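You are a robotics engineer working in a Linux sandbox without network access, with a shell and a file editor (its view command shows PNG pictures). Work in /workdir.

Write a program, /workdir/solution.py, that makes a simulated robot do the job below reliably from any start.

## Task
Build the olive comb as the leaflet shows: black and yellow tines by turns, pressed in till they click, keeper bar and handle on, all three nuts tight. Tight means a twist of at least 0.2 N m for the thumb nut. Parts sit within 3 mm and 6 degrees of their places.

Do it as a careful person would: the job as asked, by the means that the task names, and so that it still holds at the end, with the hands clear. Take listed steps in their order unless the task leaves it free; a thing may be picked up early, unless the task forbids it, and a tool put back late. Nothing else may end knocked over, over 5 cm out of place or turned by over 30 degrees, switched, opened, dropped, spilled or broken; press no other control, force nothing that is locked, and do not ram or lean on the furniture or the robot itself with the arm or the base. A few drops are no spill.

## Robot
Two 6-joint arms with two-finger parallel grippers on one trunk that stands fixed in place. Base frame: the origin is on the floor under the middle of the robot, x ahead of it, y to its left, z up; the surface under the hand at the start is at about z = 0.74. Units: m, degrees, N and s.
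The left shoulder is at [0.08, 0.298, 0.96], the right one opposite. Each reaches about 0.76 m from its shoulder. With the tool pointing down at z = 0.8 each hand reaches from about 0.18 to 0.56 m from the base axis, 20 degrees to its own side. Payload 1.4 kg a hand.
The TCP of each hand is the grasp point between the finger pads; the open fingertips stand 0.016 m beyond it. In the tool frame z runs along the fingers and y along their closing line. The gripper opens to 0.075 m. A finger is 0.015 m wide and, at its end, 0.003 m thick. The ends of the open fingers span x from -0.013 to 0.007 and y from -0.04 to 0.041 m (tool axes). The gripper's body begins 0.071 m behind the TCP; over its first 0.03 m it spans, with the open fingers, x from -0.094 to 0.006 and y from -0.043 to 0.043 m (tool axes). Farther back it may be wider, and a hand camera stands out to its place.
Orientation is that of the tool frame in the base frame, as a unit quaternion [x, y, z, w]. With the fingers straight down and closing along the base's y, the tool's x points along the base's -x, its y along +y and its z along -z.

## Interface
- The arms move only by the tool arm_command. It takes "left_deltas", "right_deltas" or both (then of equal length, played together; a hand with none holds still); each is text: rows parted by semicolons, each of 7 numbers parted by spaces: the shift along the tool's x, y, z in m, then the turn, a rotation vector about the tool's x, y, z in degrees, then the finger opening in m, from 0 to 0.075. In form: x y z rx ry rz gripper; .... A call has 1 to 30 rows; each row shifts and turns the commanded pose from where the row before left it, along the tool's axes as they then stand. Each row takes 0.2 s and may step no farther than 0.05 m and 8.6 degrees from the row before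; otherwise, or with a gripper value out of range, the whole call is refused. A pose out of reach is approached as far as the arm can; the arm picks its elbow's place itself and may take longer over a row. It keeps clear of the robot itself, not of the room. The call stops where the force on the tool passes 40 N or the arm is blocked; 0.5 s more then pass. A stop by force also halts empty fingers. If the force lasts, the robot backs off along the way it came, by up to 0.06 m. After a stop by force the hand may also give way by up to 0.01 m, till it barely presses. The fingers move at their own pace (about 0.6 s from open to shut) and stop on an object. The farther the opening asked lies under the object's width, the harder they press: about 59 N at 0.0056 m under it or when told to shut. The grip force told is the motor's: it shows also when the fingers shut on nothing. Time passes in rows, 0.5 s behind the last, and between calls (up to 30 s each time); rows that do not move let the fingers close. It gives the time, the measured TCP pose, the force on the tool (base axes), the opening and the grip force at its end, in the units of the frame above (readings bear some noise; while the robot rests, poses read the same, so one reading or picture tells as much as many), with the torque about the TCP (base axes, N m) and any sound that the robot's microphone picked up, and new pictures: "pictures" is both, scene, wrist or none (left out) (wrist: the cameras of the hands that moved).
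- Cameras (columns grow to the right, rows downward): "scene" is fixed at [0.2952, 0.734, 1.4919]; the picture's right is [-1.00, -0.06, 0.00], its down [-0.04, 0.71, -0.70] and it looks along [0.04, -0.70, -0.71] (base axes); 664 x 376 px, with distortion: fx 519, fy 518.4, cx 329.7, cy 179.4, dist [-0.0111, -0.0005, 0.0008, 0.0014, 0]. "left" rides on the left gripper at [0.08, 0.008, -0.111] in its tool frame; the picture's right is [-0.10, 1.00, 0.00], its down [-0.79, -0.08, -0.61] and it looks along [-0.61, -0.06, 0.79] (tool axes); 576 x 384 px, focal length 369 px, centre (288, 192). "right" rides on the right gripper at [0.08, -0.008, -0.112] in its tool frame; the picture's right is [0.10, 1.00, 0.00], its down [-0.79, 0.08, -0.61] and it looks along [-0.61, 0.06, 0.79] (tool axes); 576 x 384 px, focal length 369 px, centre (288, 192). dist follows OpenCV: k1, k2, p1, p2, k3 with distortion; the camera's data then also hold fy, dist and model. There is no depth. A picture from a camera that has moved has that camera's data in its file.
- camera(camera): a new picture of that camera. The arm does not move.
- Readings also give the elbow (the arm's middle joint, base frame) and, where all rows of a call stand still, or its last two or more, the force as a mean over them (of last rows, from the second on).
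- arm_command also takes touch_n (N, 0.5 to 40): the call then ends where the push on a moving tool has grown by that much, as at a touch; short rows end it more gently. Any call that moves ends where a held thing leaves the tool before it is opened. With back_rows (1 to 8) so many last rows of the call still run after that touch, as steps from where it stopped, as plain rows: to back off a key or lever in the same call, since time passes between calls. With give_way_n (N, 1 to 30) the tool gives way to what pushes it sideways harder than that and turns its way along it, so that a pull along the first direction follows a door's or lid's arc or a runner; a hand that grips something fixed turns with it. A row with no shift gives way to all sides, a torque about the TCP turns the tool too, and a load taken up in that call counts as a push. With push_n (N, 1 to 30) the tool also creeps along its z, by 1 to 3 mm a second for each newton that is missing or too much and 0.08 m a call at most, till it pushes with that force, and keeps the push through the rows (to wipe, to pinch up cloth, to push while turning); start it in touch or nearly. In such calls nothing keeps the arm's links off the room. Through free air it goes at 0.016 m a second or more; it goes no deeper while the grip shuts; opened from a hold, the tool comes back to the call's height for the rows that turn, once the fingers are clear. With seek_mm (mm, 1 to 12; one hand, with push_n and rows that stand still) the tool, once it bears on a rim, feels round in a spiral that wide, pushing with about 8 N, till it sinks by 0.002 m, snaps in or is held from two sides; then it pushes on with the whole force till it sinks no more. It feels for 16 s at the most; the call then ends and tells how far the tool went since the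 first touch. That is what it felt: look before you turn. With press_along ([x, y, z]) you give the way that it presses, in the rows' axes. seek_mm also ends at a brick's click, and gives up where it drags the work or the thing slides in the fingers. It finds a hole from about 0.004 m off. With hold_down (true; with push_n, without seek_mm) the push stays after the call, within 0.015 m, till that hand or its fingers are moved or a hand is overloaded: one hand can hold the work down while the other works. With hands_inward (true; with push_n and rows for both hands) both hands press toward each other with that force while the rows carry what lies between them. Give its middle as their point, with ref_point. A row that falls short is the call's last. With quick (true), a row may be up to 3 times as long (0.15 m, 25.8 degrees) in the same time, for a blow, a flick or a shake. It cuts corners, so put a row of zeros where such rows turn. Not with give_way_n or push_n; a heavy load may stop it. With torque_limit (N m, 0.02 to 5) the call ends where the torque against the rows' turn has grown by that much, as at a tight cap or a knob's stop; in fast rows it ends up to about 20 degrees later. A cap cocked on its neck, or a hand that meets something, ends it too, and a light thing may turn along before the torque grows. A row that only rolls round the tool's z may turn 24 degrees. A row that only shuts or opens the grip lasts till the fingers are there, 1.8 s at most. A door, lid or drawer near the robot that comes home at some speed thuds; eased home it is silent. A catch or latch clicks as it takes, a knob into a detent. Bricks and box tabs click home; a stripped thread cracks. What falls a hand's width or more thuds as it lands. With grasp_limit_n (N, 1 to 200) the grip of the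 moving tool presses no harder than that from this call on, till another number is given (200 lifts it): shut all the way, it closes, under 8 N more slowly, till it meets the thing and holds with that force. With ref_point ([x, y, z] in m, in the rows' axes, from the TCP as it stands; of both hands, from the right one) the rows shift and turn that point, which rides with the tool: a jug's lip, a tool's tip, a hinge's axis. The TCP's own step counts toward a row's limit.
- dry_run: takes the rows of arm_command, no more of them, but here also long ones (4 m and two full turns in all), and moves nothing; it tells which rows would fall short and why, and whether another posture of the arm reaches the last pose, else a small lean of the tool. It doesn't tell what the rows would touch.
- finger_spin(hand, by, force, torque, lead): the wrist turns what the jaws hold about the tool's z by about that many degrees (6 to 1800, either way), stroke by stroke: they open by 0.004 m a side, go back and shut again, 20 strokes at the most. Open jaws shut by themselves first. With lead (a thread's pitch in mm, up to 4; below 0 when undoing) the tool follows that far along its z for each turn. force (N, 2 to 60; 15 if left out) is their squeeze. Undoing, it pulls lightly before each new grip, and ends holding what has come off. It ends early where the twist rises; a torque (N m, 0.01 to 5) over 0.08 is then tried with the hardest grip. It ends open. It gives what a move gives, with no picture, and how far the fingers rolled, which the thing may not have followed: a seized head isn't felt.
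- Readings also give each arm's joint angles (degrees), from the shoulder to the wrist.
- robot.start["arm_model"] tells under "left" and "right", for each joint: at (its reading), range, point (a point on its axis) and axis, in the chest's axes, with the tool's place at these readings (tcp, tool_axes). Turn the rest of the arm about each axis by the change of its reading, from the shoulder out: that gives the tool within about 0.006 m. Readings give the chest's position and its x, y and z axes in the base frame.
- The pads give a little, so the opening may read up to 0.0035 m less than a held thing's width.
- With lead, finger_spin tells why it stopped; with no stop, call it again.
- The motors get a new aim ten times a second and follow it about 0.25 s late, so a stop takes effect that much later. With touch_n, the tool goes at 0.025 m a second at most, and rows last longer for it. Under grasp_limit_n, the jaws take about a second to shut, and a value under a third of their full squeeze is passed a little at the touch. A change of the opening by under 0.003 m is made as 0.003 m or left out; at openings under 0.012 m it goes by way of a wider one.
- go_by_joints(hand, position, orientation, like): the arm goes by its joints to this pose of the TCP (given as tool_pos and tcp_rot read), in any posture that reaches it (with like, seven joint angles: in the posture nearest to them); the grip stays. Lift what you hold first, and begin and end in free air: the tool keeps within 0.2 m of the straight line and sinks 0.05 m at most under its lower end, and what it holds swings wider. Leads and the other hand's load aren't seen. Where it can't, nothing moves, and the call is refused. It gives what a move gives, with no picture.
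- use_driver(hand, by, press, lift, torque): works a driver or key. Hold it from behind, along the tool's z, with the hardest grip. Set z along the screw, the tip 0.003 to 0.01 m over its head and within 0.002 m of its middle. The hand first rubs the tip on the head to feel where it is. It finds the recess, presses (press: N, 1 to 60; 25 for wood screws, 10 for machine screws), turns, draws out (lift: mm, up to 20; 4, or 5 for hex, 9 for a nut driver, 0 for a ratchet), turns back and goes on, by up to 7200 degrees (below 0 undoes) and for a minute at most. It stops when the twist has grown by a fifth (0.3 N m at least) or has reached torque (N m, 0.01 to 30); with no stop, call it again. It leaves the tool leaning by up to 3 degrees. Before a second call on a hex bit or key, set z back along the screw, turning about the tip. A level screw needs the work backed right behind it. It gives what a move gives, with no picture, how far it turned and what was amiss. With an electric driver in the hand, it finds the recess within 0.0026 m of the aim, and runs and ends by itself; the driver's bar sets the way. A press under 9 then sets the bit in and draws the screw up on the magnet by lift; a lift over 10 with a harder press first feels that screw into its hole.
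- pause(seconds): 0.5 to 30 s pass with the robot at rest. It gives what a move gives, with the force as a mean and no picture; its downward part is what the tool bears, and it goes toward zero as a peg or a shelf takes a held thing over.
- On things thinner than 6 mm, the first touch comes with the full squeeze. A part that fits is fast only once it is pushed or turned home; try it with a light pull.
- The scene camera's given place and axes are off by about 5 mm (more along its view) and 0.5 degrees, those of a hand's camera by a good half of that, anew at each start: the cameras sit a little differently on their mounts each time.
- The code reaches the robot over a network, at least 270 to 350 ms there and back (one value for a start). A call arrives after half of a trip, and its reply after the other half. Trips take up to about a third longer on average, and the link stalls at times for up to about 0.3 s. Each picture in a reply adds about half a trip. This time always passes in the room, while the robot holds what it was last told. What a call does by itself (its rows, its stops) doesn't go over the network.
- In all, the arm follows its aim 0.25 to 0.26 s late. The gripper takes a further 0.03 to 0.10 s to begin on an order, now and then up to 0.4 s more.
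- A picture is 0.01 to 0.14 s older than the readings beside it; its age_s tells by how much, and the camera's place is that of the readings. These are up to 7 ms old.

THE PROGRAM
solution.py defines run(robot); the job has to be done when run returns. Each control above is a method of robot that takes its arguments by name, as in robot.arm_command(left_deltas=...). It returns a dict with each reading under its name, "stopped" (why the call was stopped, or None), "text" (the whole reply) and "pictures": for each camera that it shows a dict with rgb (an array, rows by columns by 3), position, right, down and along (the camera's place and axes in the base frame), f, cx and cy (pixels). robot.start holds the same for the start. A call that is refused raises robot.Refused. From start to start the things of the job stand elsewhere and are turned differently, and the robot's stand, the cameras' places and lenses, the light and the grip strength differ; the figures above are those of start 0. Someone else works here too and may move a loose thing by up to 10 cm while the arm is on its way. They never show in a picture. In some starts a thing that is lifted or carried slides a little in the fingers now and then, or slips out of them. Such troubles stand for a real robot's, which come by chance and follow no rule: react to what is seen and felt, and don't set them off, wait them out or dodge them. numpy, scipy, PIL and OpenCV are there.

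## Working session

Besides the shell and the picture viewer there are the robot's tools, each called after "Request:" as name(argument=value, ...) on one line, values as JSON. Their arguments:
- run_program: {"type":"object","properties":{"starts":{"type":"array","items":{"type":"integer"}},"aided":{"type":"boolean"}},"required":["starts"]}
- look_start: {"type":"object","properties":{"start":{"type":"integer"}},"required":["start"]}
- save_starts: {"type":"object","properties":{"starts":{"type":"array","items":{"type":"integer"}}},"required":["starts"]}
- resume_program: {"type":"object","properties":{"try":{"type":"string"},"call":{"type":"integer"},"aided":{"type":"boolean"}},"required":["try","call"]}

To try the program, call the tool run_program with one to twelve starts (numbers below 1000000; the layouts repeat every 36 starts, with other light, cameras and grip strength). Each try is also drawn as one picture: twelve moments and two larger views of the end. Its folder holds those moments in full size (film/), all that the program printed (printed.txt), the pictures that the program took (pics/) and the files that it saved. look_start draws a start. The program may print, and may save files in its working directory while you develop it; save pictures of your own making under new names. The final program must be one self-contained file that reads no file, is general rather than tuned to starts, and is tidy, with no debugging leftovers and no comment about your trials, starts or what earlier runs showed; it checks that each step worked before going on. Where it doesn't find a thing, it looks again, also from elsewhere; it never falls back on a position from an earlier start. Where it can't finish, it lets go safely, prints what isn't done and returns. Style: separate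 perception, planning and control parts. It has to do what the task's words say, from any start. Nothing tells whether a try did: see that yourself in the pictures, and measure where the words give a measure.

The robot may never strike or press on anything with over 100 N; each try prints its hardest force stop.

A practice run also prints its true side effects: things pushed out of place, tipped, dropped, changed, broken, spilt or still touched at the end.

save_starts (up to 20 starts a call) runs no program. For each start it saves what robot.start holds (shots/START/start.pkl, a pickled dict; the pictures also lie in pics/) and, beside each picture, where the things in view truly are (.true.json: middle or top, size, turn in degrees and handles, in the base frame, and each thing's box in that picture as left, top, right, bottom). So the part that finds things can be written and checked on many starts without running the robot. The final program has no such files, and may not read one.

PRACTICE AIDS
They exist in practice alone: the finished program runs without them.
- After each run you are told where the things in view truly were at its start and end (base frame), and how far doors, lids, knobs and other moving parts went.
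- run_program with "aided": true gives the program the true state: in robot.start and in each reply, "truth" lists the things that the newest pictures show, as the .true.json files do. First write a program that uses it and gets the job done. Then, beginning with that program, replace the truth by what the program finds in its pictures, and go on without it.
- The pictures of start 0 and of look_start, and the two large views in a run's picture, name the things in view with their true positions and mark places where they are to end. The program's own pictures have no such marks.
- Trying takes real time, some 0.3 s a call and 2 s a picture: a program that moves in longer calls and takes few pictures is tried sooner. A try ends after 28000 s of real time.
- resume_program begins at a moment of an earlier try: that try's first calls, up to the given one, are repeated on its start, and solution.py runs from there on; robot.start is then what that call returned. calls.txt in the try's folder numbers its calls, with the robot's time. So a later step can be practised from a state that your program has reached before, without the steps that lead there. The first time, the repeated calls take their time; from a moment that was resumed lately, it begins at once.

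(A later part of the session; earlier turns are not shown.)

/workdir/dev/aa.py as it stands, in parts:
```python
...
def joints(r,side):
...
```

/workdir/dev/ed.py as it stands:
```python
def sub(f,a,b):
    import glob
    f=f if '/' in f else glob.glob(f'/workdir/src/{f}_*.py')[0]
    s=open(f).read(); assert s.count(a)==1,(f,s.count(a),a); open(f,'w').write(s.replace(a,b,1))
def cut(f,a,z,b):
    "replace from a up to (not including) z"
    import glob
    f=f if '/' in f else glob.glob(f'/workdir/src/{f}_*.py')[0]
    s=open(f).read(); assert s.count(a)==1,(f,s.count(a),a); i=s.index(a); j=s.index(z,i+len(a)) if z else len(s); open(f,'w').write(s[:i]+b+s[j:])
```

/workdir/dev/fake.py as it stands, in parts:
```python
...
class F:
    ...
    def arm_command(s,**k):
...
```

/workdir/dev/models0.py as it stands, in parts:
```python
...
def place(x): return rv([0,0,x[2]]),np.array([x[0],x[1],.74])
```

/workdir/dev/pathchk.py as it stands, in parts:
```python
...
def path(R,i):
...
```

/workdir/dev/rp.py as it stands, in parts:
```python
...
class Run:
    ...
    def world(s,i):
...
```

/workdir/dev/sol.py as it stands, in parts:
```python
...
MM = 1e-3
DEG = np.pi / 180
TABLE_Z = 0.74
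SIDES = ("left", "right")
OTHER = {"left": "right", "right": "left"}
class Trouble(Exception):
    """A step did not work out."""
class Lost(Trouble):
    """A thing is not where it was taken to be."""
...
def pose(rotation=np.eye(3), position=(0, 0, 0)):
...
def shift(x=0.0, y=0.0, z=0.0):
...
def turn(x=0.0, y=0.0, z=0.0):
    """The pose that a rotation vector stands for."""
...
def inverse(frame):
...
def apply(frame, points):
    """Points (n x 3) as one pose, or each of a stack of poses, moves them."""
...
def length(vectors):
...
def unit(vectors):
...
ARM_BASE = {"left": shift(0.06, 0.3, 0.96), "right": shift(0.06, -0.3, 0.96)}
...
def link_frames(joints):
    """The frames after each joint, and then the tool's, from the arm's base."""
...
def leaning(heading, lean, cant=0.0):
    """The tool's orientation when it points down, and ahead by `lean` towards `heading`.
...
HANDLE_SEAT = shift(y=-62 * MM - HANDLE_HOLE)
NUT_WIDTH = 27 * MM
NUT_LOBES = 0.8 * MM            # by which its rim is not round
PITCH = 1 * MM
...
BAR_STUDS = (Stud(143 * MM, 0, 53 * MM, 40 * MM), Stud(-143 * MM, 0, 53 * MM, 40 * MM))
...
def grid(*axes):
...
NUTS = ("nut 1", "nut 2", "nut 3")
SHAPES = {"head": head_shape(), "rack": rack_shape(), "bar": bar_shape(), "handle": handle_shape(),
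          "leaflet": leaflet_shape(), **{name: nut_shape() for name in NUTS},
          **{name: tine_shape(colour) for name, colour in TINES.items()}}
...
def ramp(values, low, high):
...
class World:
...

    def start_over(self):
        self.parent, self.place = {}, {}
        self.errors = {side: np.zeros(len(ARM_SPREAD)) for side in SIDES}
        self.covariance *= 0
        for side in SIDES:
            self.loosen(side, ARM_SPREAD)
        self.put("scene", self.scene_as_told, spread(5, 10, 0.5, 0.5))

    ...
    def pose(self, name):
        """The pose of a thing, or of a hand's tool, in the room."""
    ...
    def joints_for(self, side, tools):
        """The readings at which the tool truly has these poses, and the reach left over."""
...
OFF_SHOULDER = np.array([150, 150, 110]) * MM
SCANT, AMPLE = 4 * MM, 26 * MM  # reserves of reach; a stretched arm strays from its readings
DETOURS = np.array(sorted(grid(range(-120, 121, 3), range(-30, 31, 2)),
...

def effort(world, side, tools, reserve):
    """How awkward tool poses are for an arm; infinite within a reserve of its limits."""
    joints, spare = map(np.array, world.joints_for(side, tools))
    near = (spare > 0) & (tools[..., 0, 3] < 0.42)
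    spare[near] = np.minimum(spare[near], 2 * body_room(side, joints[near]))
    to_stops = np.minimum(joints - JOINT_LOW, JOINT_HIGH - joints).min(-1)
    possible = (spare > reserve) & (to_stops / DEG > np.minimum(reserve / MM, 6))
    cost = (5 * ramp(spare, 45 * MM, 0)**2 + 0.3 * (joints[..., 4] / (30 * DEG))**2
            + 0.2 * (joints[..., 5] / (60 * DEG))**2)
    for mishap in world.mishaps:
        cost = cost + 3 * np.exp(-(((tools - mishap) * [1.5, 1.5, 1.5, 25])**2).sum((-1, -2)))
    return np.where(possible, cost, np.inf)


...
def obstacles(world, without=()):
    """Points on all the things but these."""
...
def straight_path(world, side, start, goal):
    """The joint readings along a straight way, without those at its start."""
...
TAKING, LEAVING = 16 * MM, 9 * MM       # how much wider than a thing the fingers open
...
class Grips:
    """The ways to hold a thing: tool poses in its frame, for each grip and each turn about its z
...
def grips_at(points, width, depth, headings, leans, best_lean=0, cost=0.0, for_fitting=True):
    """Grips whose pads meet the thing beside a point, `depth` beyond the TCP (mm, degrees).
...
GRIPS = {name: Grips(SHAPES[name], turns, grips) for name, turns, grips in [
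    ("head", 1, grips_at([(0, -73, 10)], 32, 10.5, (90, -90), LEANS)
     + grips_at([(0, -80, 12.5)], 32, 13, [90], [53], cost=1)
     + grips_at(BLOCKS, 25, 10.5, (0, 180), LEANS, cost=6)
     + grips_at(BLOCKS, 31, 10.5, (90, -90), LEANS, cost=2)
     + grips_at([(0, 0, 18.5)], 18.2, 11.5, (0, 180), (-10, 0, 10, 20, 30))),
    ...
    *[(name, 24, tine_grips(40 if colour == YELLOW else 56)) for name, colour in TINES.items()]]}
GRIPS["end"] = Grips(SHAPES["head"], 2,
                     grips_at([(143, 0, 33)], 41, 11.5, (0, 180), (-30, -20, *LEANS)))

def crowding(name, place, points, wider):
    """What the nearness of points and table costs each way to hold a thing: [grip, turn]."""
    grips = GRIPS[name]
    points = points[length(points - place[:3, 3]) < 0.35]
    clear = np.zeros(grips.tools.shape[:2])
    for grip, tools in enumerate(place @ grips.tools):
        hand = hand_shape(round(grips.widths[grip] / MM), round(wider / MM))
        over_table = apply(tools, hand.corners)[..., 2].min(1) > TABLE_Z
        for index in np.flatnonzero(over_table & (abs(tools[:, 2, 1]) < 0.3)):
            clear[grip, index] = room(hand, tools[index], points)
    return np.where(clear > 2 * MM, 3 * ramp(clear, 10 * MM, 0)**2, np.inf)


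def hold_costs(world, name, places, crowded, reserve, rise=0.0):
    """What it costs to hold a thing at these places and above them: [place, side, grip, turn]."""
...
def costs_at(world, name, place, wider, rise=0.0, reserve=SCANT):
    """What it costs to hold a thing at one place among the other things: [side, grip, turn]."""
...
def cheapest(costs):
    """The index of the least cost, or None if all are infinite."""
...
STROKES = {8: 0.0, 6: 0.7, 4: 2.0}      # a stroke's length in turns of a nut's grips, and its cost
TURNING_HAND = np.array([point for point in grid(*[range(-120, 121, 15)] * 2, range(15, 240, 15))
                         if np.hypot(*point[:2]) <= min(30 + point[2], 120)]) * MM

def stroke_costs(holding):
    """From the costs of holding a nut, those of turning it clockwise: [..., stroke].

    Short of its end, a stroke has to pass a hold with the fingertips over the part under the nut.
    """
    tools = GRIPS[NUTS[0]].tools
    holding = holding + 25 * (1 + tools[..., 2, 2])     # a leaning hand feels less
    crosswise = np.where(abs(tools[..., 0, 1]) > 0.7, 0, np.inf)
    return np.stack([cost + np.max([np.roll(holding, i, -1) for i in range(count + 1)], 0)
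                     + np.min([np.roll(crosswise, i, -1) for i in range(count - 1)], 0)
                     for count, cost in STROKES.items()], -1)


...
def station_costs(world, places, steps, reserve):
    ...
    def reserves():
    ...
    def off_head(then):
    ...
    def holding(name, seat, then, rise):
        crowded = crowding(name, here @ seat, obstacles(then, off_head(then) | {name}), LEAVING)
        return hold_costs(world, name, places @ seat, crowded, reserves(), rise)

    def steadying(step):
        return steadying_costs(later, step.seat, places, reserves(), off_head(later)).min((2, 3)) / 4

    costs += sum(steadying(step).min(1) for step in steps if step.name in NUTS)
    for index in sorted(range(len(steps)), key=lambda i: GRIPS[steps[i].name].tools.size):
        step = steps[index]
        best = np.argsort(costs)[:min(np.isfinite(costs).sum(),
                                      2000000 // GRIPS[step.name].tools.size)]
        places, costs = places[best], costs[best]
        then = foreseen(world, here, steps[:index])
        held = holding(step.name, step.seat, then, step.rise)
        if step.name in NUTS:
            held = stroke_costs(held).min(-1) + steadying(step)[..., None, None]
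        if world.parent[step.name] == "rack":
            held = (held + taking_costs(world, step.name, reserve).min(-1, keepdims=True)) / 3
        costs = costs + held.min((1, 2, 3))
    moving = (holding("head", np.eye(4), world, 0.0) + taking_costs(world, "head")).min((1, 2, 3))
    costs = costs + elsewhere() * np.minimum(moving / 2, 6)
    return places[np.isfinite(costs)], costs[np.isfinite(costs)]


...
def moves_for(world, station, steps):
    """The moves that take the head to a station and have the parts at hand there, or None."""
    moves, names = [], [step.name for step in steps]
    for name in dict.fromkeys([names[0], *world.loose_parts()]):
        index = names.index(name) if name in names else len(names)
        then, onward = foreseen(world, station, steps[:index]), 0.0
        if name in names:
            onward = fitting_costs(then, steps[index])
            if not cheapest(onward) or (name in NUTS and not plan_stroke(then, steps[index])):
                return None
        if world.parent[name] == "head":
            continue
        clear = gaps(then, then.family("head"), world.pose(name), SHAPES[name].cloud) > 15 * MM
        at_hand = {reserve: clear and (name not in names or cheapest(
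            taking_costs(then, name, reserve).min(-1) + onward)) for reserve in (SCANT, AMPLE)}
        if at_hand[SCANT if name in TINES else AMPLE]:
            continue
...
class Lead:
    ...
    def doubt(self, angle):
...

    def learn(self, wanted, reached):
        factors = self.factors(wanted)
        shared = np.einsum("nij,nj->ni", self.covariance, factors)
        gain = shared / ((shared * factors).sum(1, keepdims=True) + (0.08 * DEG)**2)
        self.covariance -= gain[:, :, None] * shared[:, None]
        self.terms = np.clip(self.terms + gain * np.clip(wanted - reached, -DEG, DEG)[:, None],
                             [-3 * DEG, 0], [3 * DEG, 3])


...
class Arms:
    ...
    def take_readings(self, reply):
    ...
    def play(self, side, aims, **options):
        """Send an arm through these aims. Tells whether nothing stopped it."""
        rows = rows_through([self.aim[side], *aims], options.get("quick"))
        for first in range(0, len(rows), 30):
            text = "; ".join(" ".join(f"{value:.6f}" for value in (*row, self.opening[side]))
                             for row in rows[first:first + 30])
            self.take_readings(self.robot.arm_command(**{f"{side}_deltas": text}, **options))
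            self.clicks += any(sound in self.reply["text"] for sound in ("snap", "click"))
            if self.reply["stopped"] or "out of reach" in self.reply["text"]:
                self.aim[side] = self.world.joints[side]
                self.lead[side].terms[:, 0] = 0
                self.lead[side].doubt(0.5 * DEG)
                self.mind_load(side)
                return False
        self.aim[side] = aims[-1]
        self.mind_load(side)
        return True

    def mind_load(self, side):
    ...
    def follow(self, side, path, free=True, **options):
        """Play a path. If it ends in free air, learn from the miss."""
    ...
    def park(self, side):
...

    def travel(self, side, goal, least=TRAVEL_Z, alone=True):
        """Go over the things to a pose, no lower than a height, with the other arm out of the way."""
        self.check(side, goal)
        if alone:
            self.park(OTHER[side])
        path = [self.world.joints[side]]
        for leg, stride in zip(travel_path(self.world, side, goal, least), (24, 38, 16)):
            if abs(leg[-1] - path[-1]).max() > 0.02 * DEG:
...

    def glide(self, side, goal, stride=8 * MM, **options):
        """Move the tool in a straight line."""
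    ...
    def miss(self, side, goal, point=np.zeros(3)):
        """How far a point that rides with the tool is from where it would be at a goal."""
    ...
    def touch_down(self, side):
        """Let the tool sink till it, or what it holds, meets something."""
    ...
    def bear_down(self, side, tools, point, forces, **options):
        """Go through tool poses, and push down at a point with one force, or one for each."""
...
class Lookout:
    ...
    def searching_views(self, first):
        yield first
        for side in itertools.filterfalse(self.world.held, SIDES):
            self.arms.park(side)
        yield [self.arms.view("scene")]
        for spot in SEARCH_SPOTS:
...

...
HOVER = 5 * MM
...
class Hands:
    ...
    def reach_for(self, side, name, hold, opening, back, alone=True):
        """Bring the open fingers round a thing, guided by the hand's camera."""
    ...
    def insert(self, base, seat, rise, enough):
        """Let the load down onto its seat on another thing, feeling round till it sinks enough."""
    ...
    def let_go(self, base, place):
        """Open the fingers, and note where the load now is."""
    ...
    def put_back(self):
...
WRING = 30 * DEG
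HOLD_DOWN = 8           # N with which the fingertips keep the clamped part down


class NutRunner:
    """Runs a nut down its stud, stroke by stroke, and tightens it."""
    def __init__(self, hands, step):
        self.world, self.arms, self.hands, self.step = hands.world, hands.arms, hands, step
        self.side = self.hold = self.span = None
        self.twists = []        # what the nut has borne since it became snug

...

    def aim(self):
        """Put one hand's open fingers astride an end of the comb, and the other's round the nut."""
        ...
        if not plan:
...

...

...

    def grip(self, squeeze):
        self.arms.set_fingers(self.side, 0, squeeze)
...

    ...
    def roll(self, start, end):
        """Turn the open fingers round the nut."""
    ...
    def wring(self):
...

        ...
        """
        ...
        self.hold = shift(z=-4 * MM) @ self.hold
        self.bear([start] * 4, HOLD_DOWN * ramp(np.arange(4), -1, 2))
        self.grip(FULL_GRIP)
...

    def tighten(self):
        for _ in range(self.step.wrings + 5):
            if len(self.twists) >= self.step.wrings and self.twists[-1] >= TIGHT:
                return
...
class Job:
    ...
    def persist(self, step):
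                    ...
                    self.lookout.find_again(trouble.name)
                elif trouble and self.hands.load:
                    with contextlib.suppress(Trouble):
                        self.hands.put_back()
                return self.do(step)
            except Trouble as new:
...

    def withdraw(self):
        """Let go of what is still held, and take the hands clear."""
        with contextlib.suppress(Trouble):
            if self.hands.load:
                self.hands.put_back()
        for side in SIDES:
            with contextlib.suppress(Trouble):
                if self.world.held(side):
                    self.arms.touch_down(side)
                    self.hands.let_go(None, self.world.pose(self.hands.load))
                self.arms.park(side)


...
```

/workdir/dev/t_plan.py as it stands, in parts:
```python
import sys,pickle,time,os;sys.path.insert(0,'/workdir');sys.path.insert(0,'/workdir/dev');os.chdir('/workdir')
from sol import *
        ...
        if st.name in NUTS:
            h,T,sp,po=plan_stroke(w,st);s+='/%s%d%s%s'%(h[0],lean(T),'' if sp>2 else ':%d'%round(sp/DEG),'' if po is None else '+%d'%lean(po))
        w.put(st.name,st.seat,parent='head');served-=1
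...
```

```bash
cd /workdir && cat > dev/x9.py <<'EOF'
def main(job, rec, label):
    w, a = job.world, job.arms
    def note(s):
        r = rec.pause(seconds=1.0); a.take_readings(r); print(s, r['left_tool_pos'], r['left_contact_force'], r['right_tool_pos'])
    P = np.array([.45, .42, TABLE_Z])
    tool = shift(*P) @ leaning(15 * DEG, 40 * DEG) @ shift(-5 * MM, 0, -15.5 * MM)
    a.opening['left'] = 12 * MM
    a.travel('left', shift(z=.04) @ tool, alone=False); note('air')
    a.follow('left', straight_path(w, 'left', w.pose('left'), shift(z=-.04) @ tool), free=False, touch_n=6); note('touch')
    t = w.pose('left')
    a.bear_down('left', [t] * 4, P, [4, 8, 12, 12]); note('press')
    for k in range(3):
        T = w.pose('right')
        a.bear_down('right', [T @ turn(z=s * (-1)**k * 8 * DEG) for s in range(1, 8)], P, 0, torque_limit=0.02); print(a.reply['stopped']); note('after torque stop')
    a.follow('right', straight_path(w, 'right', w.pose('right'), shift(x=.03) @ w.pose('right')), free=False, touch_n=0.5); print(a.reply['stopped']); note('after touch stop')
    a.play('left', [a.aim['left']] * 2); note('zero rows')
    a.glide('left', shift(z=.08) @ t); note('up'); print(a.miss('left', shift(z=.08) @ t))
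EOF
python build.py x9
```

```text
(no output)
```

Request:
run_program(starts=[1], aided=true)

```text
start 1: the program ran to its end; ended at 43 s after 18 calls; force stops 0; side effects: none; picture: runs/040_start1/film.png
truly, at the start (base frame, m): comb head middle [0.479, -0.089, 0.767], turned -83.0 degrees; keeper bar middle [0.286, -0.366, 0.746], turned -92.0 degrees; comb handle middle [0.346, -0.244, 0.753], turned 2.0 degrees; long tine middle [0.382, 0.329, 0.794], turned -60.0 degrees; long tine middle [0.4, 0.298, 0.794], turned -60.0 degrees; long tine middle [0.418, 0.266, 0.794], turned -60.0 degrees; long tine middle [0.436, 0.235, 0.794], turned -60.0 degrees; long tine middle [0.453, 0.204, 0.794], turned -60.0 degrees; long tine middle [0.471, 0.173, 0.794], turned -60.0 degrees; short tine middle [0.349, 0.29, 0.783], turned -60.0 degrees; short tine middle [0.367, 0.258, 0.783], turned -60.0 degrees; short tine middle [0.385, 0.227, 0.783], turned -60.0 degrees; short tine middle [0.403, 0.196, 0.783], turned -60.0 degrees; short tine middle [0.421, 0.165, 0.783], turned -60.0 degrees; thumb nut middle [0.608, -0.266, 0.748], turned -78.0 degrees; thumb nut middle [0.402, -0.412, 0.748], turned -49.0 degrees
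truly, at the end (base frame, m): comb head middle [0.479, -0.089, 0.767], turned -83.0 degrees; keeper bar middle [0.286, -0.366, 0.746], turned -92.0 degrees; comb handle middle [0.346, -0.244, 0.753], turned 2.0 degrees; long tine middle [0.382, 0.329, 0.794], turned -60.0 degrees; long tine middle [0.4, 0.298, 0.794], turned -60.0 degrees; long tine middle [0.418, 0.266, 0.794], turned -60.0 degrees; long tine middle [0.436, 0.235, 0.794], turned -60.0 degrees; long tine middle [0.453, 0.204, 0.794], turned -60.0 degrees; long tine middle [0.471, 0.173, 0.794], turned -60.0 degrees; short tine middle [0.349, 0.29, 0.783], turned -60.0 degrees; short tine middle [0.367, 0.258, 0.783], turned -60.0 degrees; short tine middle [0.385, 0.227, 0.783], turned -60.0 degrees; short tine middle [0.403, 0.196, 0.783], turned -60.0 degrees; short tine middle [0.421, 0.165, 0.783], turned -60.0 degrees; thumb nut middle [0.608, -0.266, 0.748], turned -78.0 degrees; thumb nut middle [0.402, -0.412, 0.748], turned -49.0 degrees
air [0.4444, 0.4186, 0.7956] [0.3, 0.1, 2.1] [0.2831, -0.429, 0.9554]
touch [0.4432, 0.4181, 0.7611] [-0.7, 0.0, 0.6] [0.2831, -0.429, 0.9554]
press [0.4418, 0.4182, 0.7587] [-3.6, -1.3, 14.8] [0.2831, -0.429, 0.9554]
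None
after torque stop [0.4418, 0.4182, 0.7587] [-3.5, -1.5, 14.0] [0.2838, -0.4287, 0.9548]
None
after torque stop [0.4418, 0.4182, 0.7587] [-2.8, -0.2, 14.3] [0.2836, -0.4293, 0.9548]
None
after torque stop [0.4418, 0.4182, 0.7587] [-3.7, -1.0, 14.0] [0.2838, -0.4284, 0.9545]
stopped in row 2 (right hand): the force on the tool changed by as much as was asked; the commanded pose now lies on the row's line, as far along as the tool got
after touch stop [0.4464, 0.419, 0.7626] [-0.6, -0.2, 0.5] [0.2839, -0.4283, 0.9544]
zero rows [0.4464, 0.419, 0.7626] [-0.7, 0.3, 1.6] [0.2839, -0.4283, 0.9544]
up [0.4619, 0.4231, 0.8766] [0.0, -1.2, -2.0] [0.2839, -0.4283, 0.9544]
[0.02 0.01 0.04]
```

```bash
cd /workdir && grep -h "TEXT" runs/038_*/out.txt | sed 's/^\[[0-9 ]*\] *//; s/[0-9.]\+/N/g' | sort | uniq -c | sort -rn | cut -c1-330 | head -20
cat > dev/x9.py <<'EOF'
def main(job, rec, label):
    w, a = job.world, job.arms
    def note(s):
        r = rec.pause(seconds=1.0); a.take_readings(r); print(s, r['left_tool_pos'], r['left_contact_force'], r['right_tool_pos'])
    P = np.array([.45, .42, TABLE_Z])
    tool = shift(*P) @ leaning(15 * DEG, 40 * DEG) @ shift(-5 * MM, 0, -15.5 * MM)
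    a.opening['left'] = 12 * MM
    Q = np.array([.42, -.52, TABLE_Z]); T = shift(*Q) @ leaning(-30 * DEG, 0) @ shift(z=-.016)
    a.travel('right', shift(z=.04) @ T, alone=False)
    a.follow('right', straight_path(w, 'right', w.pose('right'), shift(z=-.04) @ T), free=False, touch_n=8); print(a.reply['stopped'])
    a.travel('left', shift(z=.04) @ tool, alone=False); note('air')
    a.follow('left', straight_path(w, 'left', w.pose('left'), shift(z=-.04) @ tool), free=False, touch_n=8); note('touch')
    a.aim = dict(w.joints)
    t = w.pose('left')
    a.bear_down('left', [t] * 4, P, [4, 8, 12, 12]); note('press')
    T = w.pose('right')
    a.bear_down('right', [T] * 3, Q, [5, 10, 15])
    a.bear_down('right', [T @ turn(z=s * 8 * DEG) for s in range(1, 8)], Q, 15, torque_limit=0.05); print(a.reply['stopped']); note('after torque stop')
    if a.reply['left_contact_force'][2] < 6:
        a.aim['left'] = w.joints['left']; a.bear_down('left', [t] * 4, P, [4, 8, 12, 12]); note('press')
    a.glide('right', shift(z=.15) @ T)
    r = rec.arm_command(right_deltas='; '.join(['-0.04 0 0 0 0 0 0.075'] * 8)); print(r['stopped'], [l for l in r['text'].split('\n') if 'reach' in l]); note('after out of reach')
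EOF
python build.py x9
```

```text
    132 TEXT  heard: snap
     57 TEXT  right hand out of reach, approached as far as the arm can: row N (row N: the arm would meet the other arm; short by N m and N degrees)
     43 TEXT stopped in row N (right hand): the torque grew by the amount asked; the commanded pose is now the measured one 
     15 TEXT stopped in row N (left hand): the torque grew by the amount asked; the commanded pose is now the measured one 
      6 TEXT  left hand out of reach, approached as far as the arm can: row N (row N: the arm would meet the other arm; short by N m and N degrees)
      2 TEXT stopped in row N (right hand): the held thing left the tool; the commanded pose is now the measured one 
```

Request:
run_program(starts=[1], aided=true)

```text
start 1: the program ran to its end; ended at 41 s after 16 calls; force stops 0; side effects: none; picture: runs/041_start1/film.png
truly, at the start (base frame, m): comb head middle [0.479, -0.089, 0.767], turned -83.0 degrees; keeper bar middle [0.286, -0.366, 0.746], turned -92.0 degrees; comb handle middle [0.346, -0.244, 0.753], turned 2.0 degrees; long tine middle [0.382, 0.329, 0.794], turned -60.0 degrees; long tine middle [0.4, 0.298, 0.794], turned -60.0 degrees; long tine middle [0.418, 0.266, 0.794], turned -60.0 degrees; long tine middle [0.436, 0.235, 0.794], turned -60.0 degrees; long tine middle [0.453, 0.204, 0.794], turned -60.0 degrees; long tine middle [0.471, 0.173, 0.794], turned -60.0 degrees; short tine middle [0.349, 0.29, 0.783], turned -60.0 degrees; short tine middle [0.367, 0.258, 0.783], turned -60.0 degrees; short tine middle [0.385, 0.227, 0.783], turned -60.0 degrees; short tine middle [0.403, 0.196, 0.783], turned -60.0 degrees; short tine middle [0.421, 0.165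, 0.783], turned -60.0 degrees; thumb nut middle [0.608, -0.266, 0.748], turned -78.0 degrees; thumb nut middle [0.402, -0.412, 0.748], turned -49.0 degrees
truly, at the end (base frame, m): comb head middle [0.479, -0.089, 0.767], turned -83.0 degrees; keeper bar middle [0.286, -0.366, 0.746], turned -92.0 degrees; comb handle middle [0.346, -0.244, 0.753], turned 2.0 degrees; long tine middle [0.382, 0.329, 0.794], turned -60.0 degrees; long tine middle [0.4, 0.298, 0.794], turned -60.0 degrees; long tine middle [0.418, 0.266, 0.794], turned -60.0 degrees; long tine middle [0.436, 0.235, 0.794], turned -60.0 degrees; long tine middle [0.453, 0.204, 0.794], turned -60.0 degrees; long tine middle [0.471, 0.173, 0.794], turned -60.0 degrees; short tine middle [0.349, 0.29, 0.783], turned -60.0 degrees; short tine middle [0.367, 0.258, 0.783], turned -60.0 degrees; short tine middle [0.385, 0.227, 0.783], turned -60.0 degrees; short tine middle [0.403, 0.196, 0.783], turned -60.0 degrees; short tine middle [0.421, 0.165, 0.783], turned -60.0 degrees; thumb nut middle [0.608, -0.266, 0.748], turned -78.0 degrees; thumb nut middle [0.402, -0.412, 0.748], turned -49.0 degrees
stopped in row 15 (right hand): the force on the tool changed by as much as was asked; the commanded pose now lies on the row's line, as far along as the tool got
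air [0.444, 0.419, 0.7952] [0.7, 0.7, 0.9] [0.419, -0.5204, 0.7583]
touch [0.4434, 0.4184, 0.7611] [0.7, 0.0, -0.6] [0.4189, -0.5203, 0.7585]
press [0.4423, 0.4174, 0.7587] [-3.0, -0.6, 13.6] [0.4189, -0.5203, 0.7585]
stopped in row 3 (right hand): the torque grew by the amount asked; the commanded pose is now the measured one
after torque stop [0.447, 0.4186, 0.7629] [-0.4, -0.8, 1.5] [0.4262, -0.5279, 0.7572]
press [0.4431, 0.418, 0.7592] [-1.3, -0.8, 11.1] [0.4262, -0.5279, 0.7572]
None ['right hand out of reach, approached as far as the arm can: row 1 (row 1: joint 4 at its end (1 is at the shoulder); short by 0.012 m and 0.0 degrees)']
after out of reach [0.4431, 0.418, 0.7592] [-1.3, -0.1, 11.0] [0.445, -0.5356, 0.9101]
```

```bash
cd /workdir && cp -r src src_v7 && cat > /tmp/e.py <<'EOF'
import sys; sys.path.insert(0,'/workdir/dev')
from ed import *
sub('b','NUT_WIDTH = 27 * MM\n','NUT_WIDTH, NUT_HEIGHT = 27 * MM, 17 * MM\n')
sub('d','''SCANT, AMPLE =''','''WRIST = [(3, -2, -8, 52), (3, 73, -75, 38),                 # balls: link, x, z and radius (mm)
         (6, -46, -160, 37), (6, -70, -75, 55), (6, 80, -125, 24)]
SCANT, AMPLE =''')
sub('d','''def effort(''','''def wrist_room(world, tools):
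    """How far apart, seen from above, the robot takes its wrists to be at each side's tool poses."""
    def balls(side):
        frames = ARM_BASE[side] @ link_frames(world.joints_for(side, tools[side])[0])
        return [(frames[link][..., :2, :] @ [x * MM, 0, z * MM, 1], radius * MM)
                for link, x, z, radius in WRIST]

    return np.min([length(middle - other) - radius - other_radius
                   for (middle, radius), (other, other_radius) in grid(*map(balls, SIDES))], 0)


def effort(''')
cut('e','GRIPS["end"] = ','\n\n\ndef crowding','''GRIPS["post"] = Grips(SHAPES[NUTS[0]], 12,     # the fingertips hover, ready to press on a nut's top
                      grips_at([(4, 0, 26)], 14, 16, [0], (15, 32, 46, 58), 45))''')
cut('e','def stroke_costs','\n\n\n# ====','''def stroke_costs(world, nuts, holding, posts, reserve):
    """From the costs of holding a nut at these places, those of turning it clockwise while the
    other hand is at its post: [place, side, grip, turn, stroke].

    Short of its end, a stroke has to pass a hold with the fingertips over the part under the nut.
    """
    tools = GRIPS[NUTS[0]].tools
    apart = np.stack([wrist_room(world, {side: nuts[:, None, None] @ tools,
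                                         OTHER[side]: posts[:, index, None, None]})
                      for index, side in enumerate(SIDES)], 1)
    holding = (holding + 25 * (1 + tools[..., 2, 2])    # a leaning hand feels less
               + np.where(apart > 8 * MM + reserve / 2, 4 * ramp(apart, 50 * MM, 0)**2, np.inf))
    crosswise = np.where(abs(tools[..., 0, 1]) > 0.7, 0, np.inf)
    return np.stack([cost + np.max([np.roll(holding, i, -1) for i in range(count + 1)], 0)
                     + np.min([np.roll(crosswise, i, -1) for i in range(count - 1)], 0)
                     for count, cost in STROKES.items()], -1)


def best_posts(world, seat, places, reserve, without=()):
    """How the other hand best holds an end of the head down at these places, while a nut is turned
    on a seat: costs and tool poses, [place, side that turns]. Each hand keeps to its own side."""
    head, costs, tools = world.pose("head"), [], []
    points = np.vstack([obstacles(world, without), apply(head @ seat, TURNING_HAND)])
    nuts = [world.place[name][0, 3] for name in NUTS if world.parent[name] == "head"]
    for stud in BAR_STUDS:
        bare = all(abs(x - stud.x) > NUT_WIDTH for x in nuts)
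        end = shift(stud.x, stud.y, stud.seat - NUT_HEIGHT * bare)
        leftward = places[:, 1, :3] @ unit((end - seat)[:3, 3] * [1, 1, 0])
        crowded = crowding("post", head @ end, points, 0)
        costs.append(np.where(np.outer(leftward, [1, -1])[..., None, None] > 0.35,
                              hold_costs(world, "post", places @ end, crowded, reserve), np.inf))
        tools.append(end @ GRIPS["post"].tools)
    tools = np.reshape(tools, (-1, 4, 4))
    costs = np.stack(costs, 2).reshape(len(places), len(SIDES), len(tools))[:, ::-1]
    return costs.min(-1), places[:, None] @ tools[costs.argmin(-1)]


def turning_costs(world, step, posts):
    """What it costs to turn a nut with the head where it is: [side, grip, turn, stroke]."""
    nut = world.pose("head") @ step.seat
    holding = costs_at(world, step.name, nut, LEAVING)
    return stroke_costs(world, nut[None], holding[None], posts[None], SCANT)[0]


def plan_post(world, step):
    """The side that is to turn a nut, and the other hand's post; or None."""
    (costs,), (posts,) = best_posts(world, step.seat, world.pose("head")[None], SCANT)
    choice = cheapest(costs + turning_costs(world, step, posts).min((1, 2, 3)))
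    return choice and (SIDES[choice[0]], posts[choice])


def plan_stroke(world, step, side, post):
    """The first hold and the angle of a stroke that turns a nut, or None."""
    choice = cheapest(turning_costs(world, step, np.array([post, post]))[SIDES.index(side)])
    return choice and (GRIPS[step.name].tools[choice[:2]], list(STROKES)[choice[2]] * 15 * DEG)''')
cut('e','    def steadying(step):','    for index in sorted','''    def steadying(seat):
        return best_posts(later, seat, places, reserves(), off_head(later))

    for seat in {step.name: step.seat for step in steps if step.name in NUTS}.values():
        costs += steadying(seat)[0].min(1) / 4
''')
sub('e','''            held = stroke_costs(held).min(-1) + steadying(step)[..., None, None]
''','''            post_costs, posts = steadying(step.seat)
            held = (stroke_costs(world, places @ step.seat, held, posts, reserve).min(-1)
                    + post_costs[..., None, None] / 4)
''')
sub('e','not plan_stroke(then, steps[index])','not plan_post(then, steps[index])')

cut('f','''            if self.reply["stopped"] or "out of reach"''','''                self.mind_load(side)
                return False''','''            if self.reply["stopped"] or "out of reach" in self.reply["text"]:
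                for halted in SIDES if self.reply["stopped"] else [side]:
                    self.aim[halted] = self.world.joints[halted]
                    self.lead[halted].start_over()
''')
sub('f','''    def learn(self''','''    def start_over(self):
        self.terms[:, 0] = 0
        self.doubt(0.5 * DEG)

    def learn(self''')
sub('f','''    def travel(self''','''    def park_idle(self):
        """Park the arms that hold nothing; one of them may have to make room for the other."""
        for side in itertools.filterfalse(self.world.held, 2 * SIDES):
            with contextlib.suppress(Trouble):
                self.park(side)

    def travel(self''')
sub('g','''        for side in itertools.filterfalse(self.world.held, SIDES):
            self.arms.park(side)
''','''        self.arms.park_idle()
''')
sub('g','''HOLD_DOWN = 8           # N with which the fingertips keep the clamped part down
''','''HOLD_DOWN = 8           # N with which the fingertips keep the clamped part down
STEADYING = 12          # N with which the other hand keeps the head from turning
EASING_IN = np.array([1 / 3, 2 / 3, 1, 1])
''')
sub('g','self.side = self.hold = self.span = None','self.side = self.post = self.hold = self.span = None')
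cut('g','    def aim(self):','    def grip(self','''    def steady(self):
        """Choose the hand that is to turn, and poise the other over an end of the comb."""
        plan = plan_post(self.world, self.step)
        if not plan:
            raise Trouble(f"the head cannot be held for the {self.step.name}")
        self.side, hold = plan[0], inverse(self.world.pose("head")) @ plan[1]
        self.hands.reach_for(OTHER[self.side], "head", hold, GRIPS["post"].widths[0], 70 * MM)
        self.post = shift(z=-HOVER) @ self.world.pose("head") @ hold

    def aim(self):
        """Press the comb down with one hand, and put the other's open fingers round the nut."""
        arms, name, other = self.arms, self.step.name, OTHER[self.side]
        arms.bear_down(other, [self.post] * 4, self.post[:3, 3], STEADYING * EASING_IN)
        if length(arms.miss(other, self.post)) > 14 * MM:
            raise Lost("head")
        plan = plan_stroke(self.world, self.step, self.side, self.post)
        if not plan:
            raise Trouble(f"the {name} cannot be turned where it is")
        self.hold, self.span = plan
        self.hands.reach_for(self.side, name, self.hold, NUT_WIDTH + LEAVING, 55 * MM, alone=False)

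''')
sub('g','HOLD_DOWN * ramp(np.arange(4), -1, 2))','HOLD_DOWN * EASING_IN)')
sub('g','''    def tighten(self):
''','''    def tighten(self):
        self.steady()
''')
sub('g','''                elif trouble and self.hands.load:
                    with contextlib.suppress(Trouble):
                        self.hands.put_back()
''','''                elif trouble:
                    self.stand_back()
''')
sub('g','''    def withdraw(self):
        """Let go of what is still held, and take the hands clear."""
        with contextlib.suppress(Trouble):
            if self.hands.load:
                self.hands.put_back()
        for side in SIDES:
            with contextlib.suppress(Trouble):
                if self.world.held(side):
                    self.arms.touch_down(side)
                    self.hands.let_go(None, self.world.pose(self.hands.load))
                self.arms.park(side)
''','''    def stand_back(self):
        """Put back what is held, and take the empty hands clear."""
        with contextlib.suppress(Trouble):
            if self.hands.load:
                self.hands.put_back()
        self.arms.park_idle()

    def withdraw(self):
        """Stand back; what cannot be put back is laid down where it is."""
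        self.stand_back()
        with contextlib.suppress(Trouble):
            if self.hands.load:
                self.arms.touch_down(self.hands.side)
                self.hands.let_go(None, self.world.pose(self.hands.load))
        self.arms.park_idle()
''')
sub('/workdir/dev/t_plan.py',"h,T,sp,po=plan_stroke(w,st);","h,po=plan_post(w,st);T,sp=plan_stroke(w,st,h,po);N=w.pose('head')@st.seat;s+='{%d}'%(wrist_room(w,{h:np.array([N@turn(z=-a)@T for a in np.linspace(0,sp,9)]),OTHER[h]:po}).min()/MM);")
EOF
python /tmp/e.py && python build.py && export OMP_NUM_THREADS=1 && (timeout 570 python dev/t_plan.py "range(0,18)" v/a.png > /tmp/p1.txt 2>&1 & timeout 570 python dev/t_plan.py "range(18,36)" v/b.png > /tmp/p2.txt 2>&1; wait; cat /tmp/p1.txt /tmp/p2.txt)
```

```text
 0 <17> [n] [n] [HL1 0.44,0.07,-100] nR0{124}/r0:60+32 nL0{102}/l0:90+15 nR0{133}/r0:60+15 nR0{35}/l30:90+46 31s
 1 <17> [HR1 0.43,-0.04,-69] nR30{119}/r0:90+32 nR30{154}/l10:60+15 nR0{92}/r0:90+15 nR0{30}/r30+46 30s
 2 <17> [h] [HR66 0.41,-0.05,-80] nR30{119}/r0:90+32 nR20{134}/l0:60+15 nR0{101}/r0:90+15 nR20{35}/r30:90+46 26s
 3 <17> [h] [HR42 0.39,0.01,-59] nR30{112}/r0:90+32 nR20{146}/l10:60+15 nR0{79}/r0:90+15 nR0{39}/r30:90+46 20s
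 4 <17> [b] [h] [n] [HR2 0.43,0.01,-59] nR0{92}/r10:90+32 nR20{149}/l10:60+15 nR0{63}/r10:90+15 nR30{35}/r30+46 22s
 5 <17> [n] [HL65 0.42,0.04,-90] nR0{144}/r10:90+32 nL30{131}/l10:90+15 nR0{131}/r10:90+15 nR0{35}/l30:90+58 21s
 6 <15> [n] [HR47 0.44,-0.03,110] nR20{141}/l10:60+32 nR0{93}/r0:90+15 nL0{156}/l10:60+15 <2> [n] [HR10 0.48,-0.01,-120] nR10{35}/l30+46 34s
 7 <17> [b] [h] [HL3 0.42,0.00,-59] nR0{92}/r10:90+32 nR20{147}/l10:60+15 nR0{57}/r10:90+15 nR0{35}/r30+46 19s
 8 <15> [b] [h] [n] [n] [HL5 0.46,-0.06,-100] nR0{144}/r10:90+32 nL0{115}/l0:60+15 nR0{131}/r10:90+15 <2> [h] [n] [HL4 0.48,-0.02,-120] nR10{35}/l30+46 41s
 9 <15> [b] [n] [n] !24 [HL64 0.43,0.03,100] nL0{144}/l10:90+32 nR0{107}/r0:60+15 nL0{156}/l10:90+15 <2> !23 [HL9 0.51,0.05,-50] nR30{25}/r30+46 39s
10 <15> [b] [n] [HL4 0.46,-0.06,-100] nR0{144}/r10:90+32 nR30{115}/l0:60+15 nR0{131}/r10:90+15 <2> [h] [HL4 0.48,-0.04,-120] nR0{35}/l30+46 39s
11 <17> [b] [HR1 0.43,-0.04,-80] nR0{119}/r0:90+32 nR20{134}/l0:60+15 nR0{104}/r0:90+15 nR20{35}/r30:90+58 31s
12 <17> [n] [HR61 0.52,-0.16,119] [HR66 0.44,-0.00,-59] nR0{92}/r10:90+32 nR30{147}/l10:60+15 nR0{57}/r10:90+15 nR20{35}/r30+46 21s
13 <17> [n] [HR2 0.45,0.00,-100] nR0{124}/r0:60+32 nL0{106}/l0:90+15 nR0{136}/r0:60+15 nR20{33}/l30:90+58 22s
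14 <15> !11 [n] [n] [HR4 0.55,-0.16,0] [HR9 0.46,-0.20,110] nR0{132}/l30:90+32 nR0{78}/r0+15 nR0{152}/l30:90+15 <2> [h] [HR9 0.52,-0.16,-130] nR30{28}/r30:90+58 36s
15 [SLIDE nut 1 0.026000000000000002 0.075 [-0.06 -0.01]] <17> [n] [HL13 0.44,-0.07,80] [HR65 0.43,-0.04,-80] nR20{119}/r0:90+32 nL0{135}/l0:60+15 nR0{105}/r0:90+15 nR0{34}/r30:90+58 22s
16 <17> [HR26 0.39,0.01,-59] nR0{112}/r0:90+32 nR20{147}/l10:60+15 nR0{79}/r0:90+15 nR20{39}/r30:90+46 23s
17 <17> [h] [HL2 0.40,-0.07,-109] nR0{124}/r0:60+32 nR30{106}/l0:90+15 nR0{136}/r0:60+15 nR0{35}/l30:90+46 19s
18 [CLEAR nut 1] [SLIDE handle 0.004 0 [-0.05 -0.04]] <11> [HL48 0.54,0.36,150] <6> [b] [h] [n] [n] [HL10 0.55,0.42,0] [HL30 0.52,-0.16,-80] nR0{98}/r10:90+32 nR30{157}/l30:60+15 nR0{92}/r10:90+32 nR0{35}/r30+46 68s
19 <17> [n] [HL2 0.44,0.06,-100] nR0{124}/r0:60+32 nL0{102}/l0:90+15 nR0{133}/r0:60+15 nR0{35}/l30:90+46 30s
20 <17> [h] [n] [HR5 0.46,-0.01,-80] nR20{119}/r0:90+32 nL0{135}/l0:60+15 nR0{106}/r0:90+15 nR0{34}/r30:90+58 26s
21 <17> [n] [HL4 0.47,-0.00,-100] nR20{144}/r10:90+32 nL0{106}/l0:90+15 nR0{156}/r10:90+15 nR10{34}/l30:90+58 21s
22 <17> [h] [HR5 0.44,-0.00,-80] nR20{119}/r0:90+32 nR30{136}/l0:60+15 nR0{106}/r0:90+15 nR20{32}/r30:90+58 19s
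23 <15> [b] [n] [HR62 0.43,-0.09,100] nR0{155}/l10:60+32 nR30{123}/r10+15 nL0{156}/l10:60+15 <2> [n] [HR9 0.51,-0.09,-140] nR10{36}/l30:90+46 35s
24 [SLIDE handle 0.026000000000000002 0 [-0.04 -0.01]] [SLIDE nut 3 0.026000000000000002 0.075 [-0.05  0.04]] <15> [n] [HR47 0.43,-0.04,110] nR30{140}/l10:60+32 nR0{91}/r0:90+15 nL0{154}/l10:60+15 <2> [n] !9 [HR9 0.49,-0.36,-40] !h:23/139 nR0{32}/r0:90+58 40s
25 <17> [h] [n] [HL1 0.42,0.03,-90] nR0{144}/r10:90+32 nL0{131}/l10:90+15 nR0{131}/r10:90+15 nR20{35}/l30:90+58 24s
26 <17> [h] [n] [n] [HL3 0.46,0.01,-100] nR0{124}/r0:60+32 nL0{106}/l0:90+15 nR0{135}/r0:60+15 nR20{34}/l30:90+58 22s
27 <17> [b] [n] [HL1 0.43,0.06,-100] nR0{124}/r0:60+32 nL0{102}/l0:90+15 nR0{133}/r0:60+15 nR10{35}/l30:90+46 26s
28 <17> [n] [HR3 0.43,-0.02,-90] nR0{144}/r10:90+32 nR30{131}/l10:90+15 nR0{131}/r10:90+15 nR30{35}/r30:90+58 20s
29 <17> [h] [n] [HL3 0.43,0.05,-100] nR30{124}/r0:60+32 nL0{103}/l0:90+15 nR0{134}/r0:60+15 nR20{35}/l30:90+46 21s
30 <17> [h] [n] [n] [HR5 0.45,-0.02,-59] nR30{92}/r10:90+32 nR20{145}/l10:60+15 nR0{57}/r10:90+15 nR0{35}/r30+46 28s
31 [SLIDE handle 0.026000000000000002 0 [-0.03 -0.03]] <17> [b] [n] [n] !12 [HL10 0.52,0.37,0] [HL2 0.47,-0.05,-100] nR30{144}/r10:90+32 nL0{115}/l0:60+15 nR0{131}/r10:90+15 nR0{30}/l30:90+58 23s
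32 <15> [n] [n] !23 [HR14 0.67,-0.44,-59] [HR30 0.43,-0.06,100] nR20{132}/l0:60+32 nR0{102}/r0:90+15 nL0{134}/l0:60+15 <2> [HR10 0.53,-0.30,-19] nR20{32}/r0:90+58 38s
33 [SLIDE nut 2 0.026000000000000002 0.075 [-0.04 -0.01]] <17> [b] [h] [n] !18 [HL11 0.43,-0.01,-59] nR10{92}/r10:90+32 nR30{146}/l10:60+15 nR0{57}/r10:90+15 nL0{35}/r30+46 24s
34 [SLIDE nut 2 0.026000000000000002 0.075 [-0.06 -0.02]] <17> [h] [n] [n] !8 [HL65 0.42,0.04,-69] nR0{119}/r0:90+32 nR30{134}/l0:60+15 nR0{102}/r0:90+15 nR0{35}/r30:90+46 22s
35 <17> [n] [HL1 0.46,0.07,-100] nR0{124}/r0:60+32 nL0{103}/l0:90+15 nR0{133}/r0:60+15 nR20{25}/l30+46 19s
```

```bash
cd /workdir && export OMP_NUM_THREADS=1; for d in runs/038_*; do echo -n "$d: "; awk '/SNAP handle/{h=1} h&&/> wring/{w=1} w&&/travel|glide/{l=$4" "$0} w&&/< wring/{match(l,/lean [0-9]+/); printf "%s%s:%s ", substr(l,1,1), substr(l,RSTART+5,RLENGTH-5), $NF; w=0}' $d/out.txt; echo; done; cat dev/wr2.py; for s in 363 364 366 370 376; do python dev/wr2.py 038_start$s; done
```

```text
runs/038_start360: r0:-0.0230 r0:0.0694 r0:0.0716 r0:0.0511 r0:0.0415 r0:-0.0095 r0:-0.0012 r0:0.0375 r0:0.0507 r0:0.3218 r0:-0.0197 r0:0.2210 r0:0.3017 r0:0.3980 
runs/038_start363: l10:0.2772 l10:0.4717 l10:0.4670 l10:0.3609 
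runs/038_start364: l10:0.3794 l0:0.3590 l10:0.3192 l0:0.3687 
runs/038_start366: r10:0.2498 r10:0.3219 r10:0.3929 r10:0.5718 
runs/038_start367: r0:0.3108 r0:0.2149 r30:0.2490 r30:0.3640 
runs/038_start370: r0:0.2683 r0:0.2593 r10:0.4023 r0:0.3412 
runs/038_start371: l30:0.3963 l30:0.5656 r0:0.3328 l30:0.2786 l30:0.6012 
runs/038_start372: r30:0.4513 r30:0.3627 l30:0.3904 l30:0.5831 
runs/038_start373: 
runs/038_start376: l0:0.2254 l0:0.3085 l0:0.3666 l0:0.3995 
runs/038_start377: 
runs/038_start379: r0:0.4589 
import sys; sys.path.insert(0,'dev')
from rp import *
import re
for d in sorted(glob.glob(f'/workdir/runs/{sys.argv[1]}*')):
    R=Run(os.path.basename(d)); lines=open(d+'/out.txt').read().split('\n')
    marks=[(int(l[1:].split()[0]),l.split('SNAP ')[1].strip()) for l in lines if 'SNAP' in l and 'trouble' not in l]+[(10**6,'')]
    for (a,nut),(b,_) in zip(marks,marks[1:]):
        if not nut.startswith('nut'): continue
        ev=[]; start=None
        for l in lines:
            if not l.startswith('['): continue
            i=int(l[1:].split()[0])
            if a<=i<=b:
                if '> insert' in l and start is None: start=i; seat=[float(x) for x in l.split('(')[1].split()[:2]]
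                if '< wring' in l: ev.append((i,'W%.2f'%float(l.split()[-1])))
                if 'torque grew' in l: ev.append((i,'SNUG'))
                if '> let_go' in l and start: ev.append((i,'go'))
        if start is None: continue
        for i in R.P:
            if start<=i<=b:
                T=R.L[i][2].get('truth') or []; H=[t for t in T if t['name']=='comb head']
                if not H: continue
                H=H[0]; F=on_table(*H['centre'][:2],H['yaw']*DEG)@shift(y=.035); p=(F@shift(*seat))[:3,3]
                N=[t for t in T if 'nut' in t['name'] and length(t['centre'][:2]-p[:2])<.015]
                if N: ev.append((i,'%d/%d'%((N[0]['yaw']-H['yaw'])%360,round(N[0]['centre'][2]*1000)%100)))
        print(d.split('start')[1],nut,seat,' '.join(e[1] for e in sorted(ev)))
363 nut 3 [0.143, 0.0] 88/8 go 87/95 87/95 87/95 91/94 94/93 96/92 99/91 103/90 107/89 SNUG 93/89 W0.48 69/89 W0.42 66/89
363 nut 2 [-0.143, 0.0] 251/57 251/5 251/5 go 251/95 251/95 251/95 252/94 252/93 254/92 255/91 256/90 255/89 SNUG 244/89 W0.25 221/89 W0.38 204/89 W0.43 188/89 W0.44 173/89
363 nut 1 [0.0, -0.062] go SNUG W0.28 W0.47 W0.47 W0.36
364 nut 1 [0.143, 0.0] 230/65 230/4 230/9 go 229/95 229/95 229/95 231/94 233/93 233/92 235/91 236/90 240/89 SNUG 225/89 W0.22 199/89 W0.22 178/89 W0.39 159/89
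364 nut 3 [-0.143, 0.0] 83/7 83/6 go 83/95 83/95 83/95 206/94 328/93 91/93 214/92 337/91 339/90 104/90 226/89 SNUG 83/89 W0.22 57/89 W0.25 36/89 W0.42 15/89 15/89 15/89 W0.51 355/89
364 nut 2 [0.0, -0.062] go SNUG SNUG W0.38 W0.36 W0.32 W0.37
366 nut 2 [0.143, 0.0] 295/7 go 295/95 295/95 295/95 58/94 183/93 308/93 73/92 197/91 321/91 89/90 213/90 340/89 SNUG 294/89 294/89 294/89 W0.23 274/89 W0.22 253/89 W0.30 232/89 W0.39 214/89
366 nut 1 [-0.143, 0.0] 227/65 227/7 go 227/95 227/95 227/95 228/94 230/93 231/92 235/91 241/90 244/89 SNUG 224/89 W0.28 198/89 W0.27 177/89 W0.33 157/89 W0.38 142/89
366 nut 3 [0.0, -0.062] go SNUG W0.25 W0.32 W0.39 W0.57
370 nut 1 [0.143, 0.0] 198/68 198/8 go 198/95 198/95 198/95 201/94 205/93 212/92 216/91 218/90 221/89 SNUG 185/89 W0.13 161/89 SNUG 158/89 W0.22 137/89 W0.26 125/89 W0.37 104/89
370 nut 2 [-0.143, 0.0] 145/7 go 144/95 144/95 144/95 264/94 23/93 142/93 261/92 21/91 140/91 258/90 17/89 SNUG 141/89 W0.33 120/89 120/89 120/89 W0.30 102/89 W0.46 79/89 W0.43 57/89
370 nut 3 [0.0, -0.062] go SNUG W0.27 W0.26 W0.40 W0.34
376 nut 3 [0.143, 0.0] 175/61 176/6 176/4 go 177/95 177/95 177/95 180/94 181/93 183/92 185/91 189/90 193/89 SNUG 176/89 W0.25 150/89 W0.33 126/89
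376 nut 2 [-0.143, 0.0] 285/5 285/7 285/6 go 285/95 285/95 285/95 51/94 174/93 54/92 293/91 175/89 SNUG 284/89 W0.20 257/89 257/89 257/89 W0.22 230/89 W0.30 212/89 W0.33 190/89
376 nut 1 [0.0, -0.062] go 214/73 214/73 SNUG W0.23 W0.31 W0.37 W0.40
```

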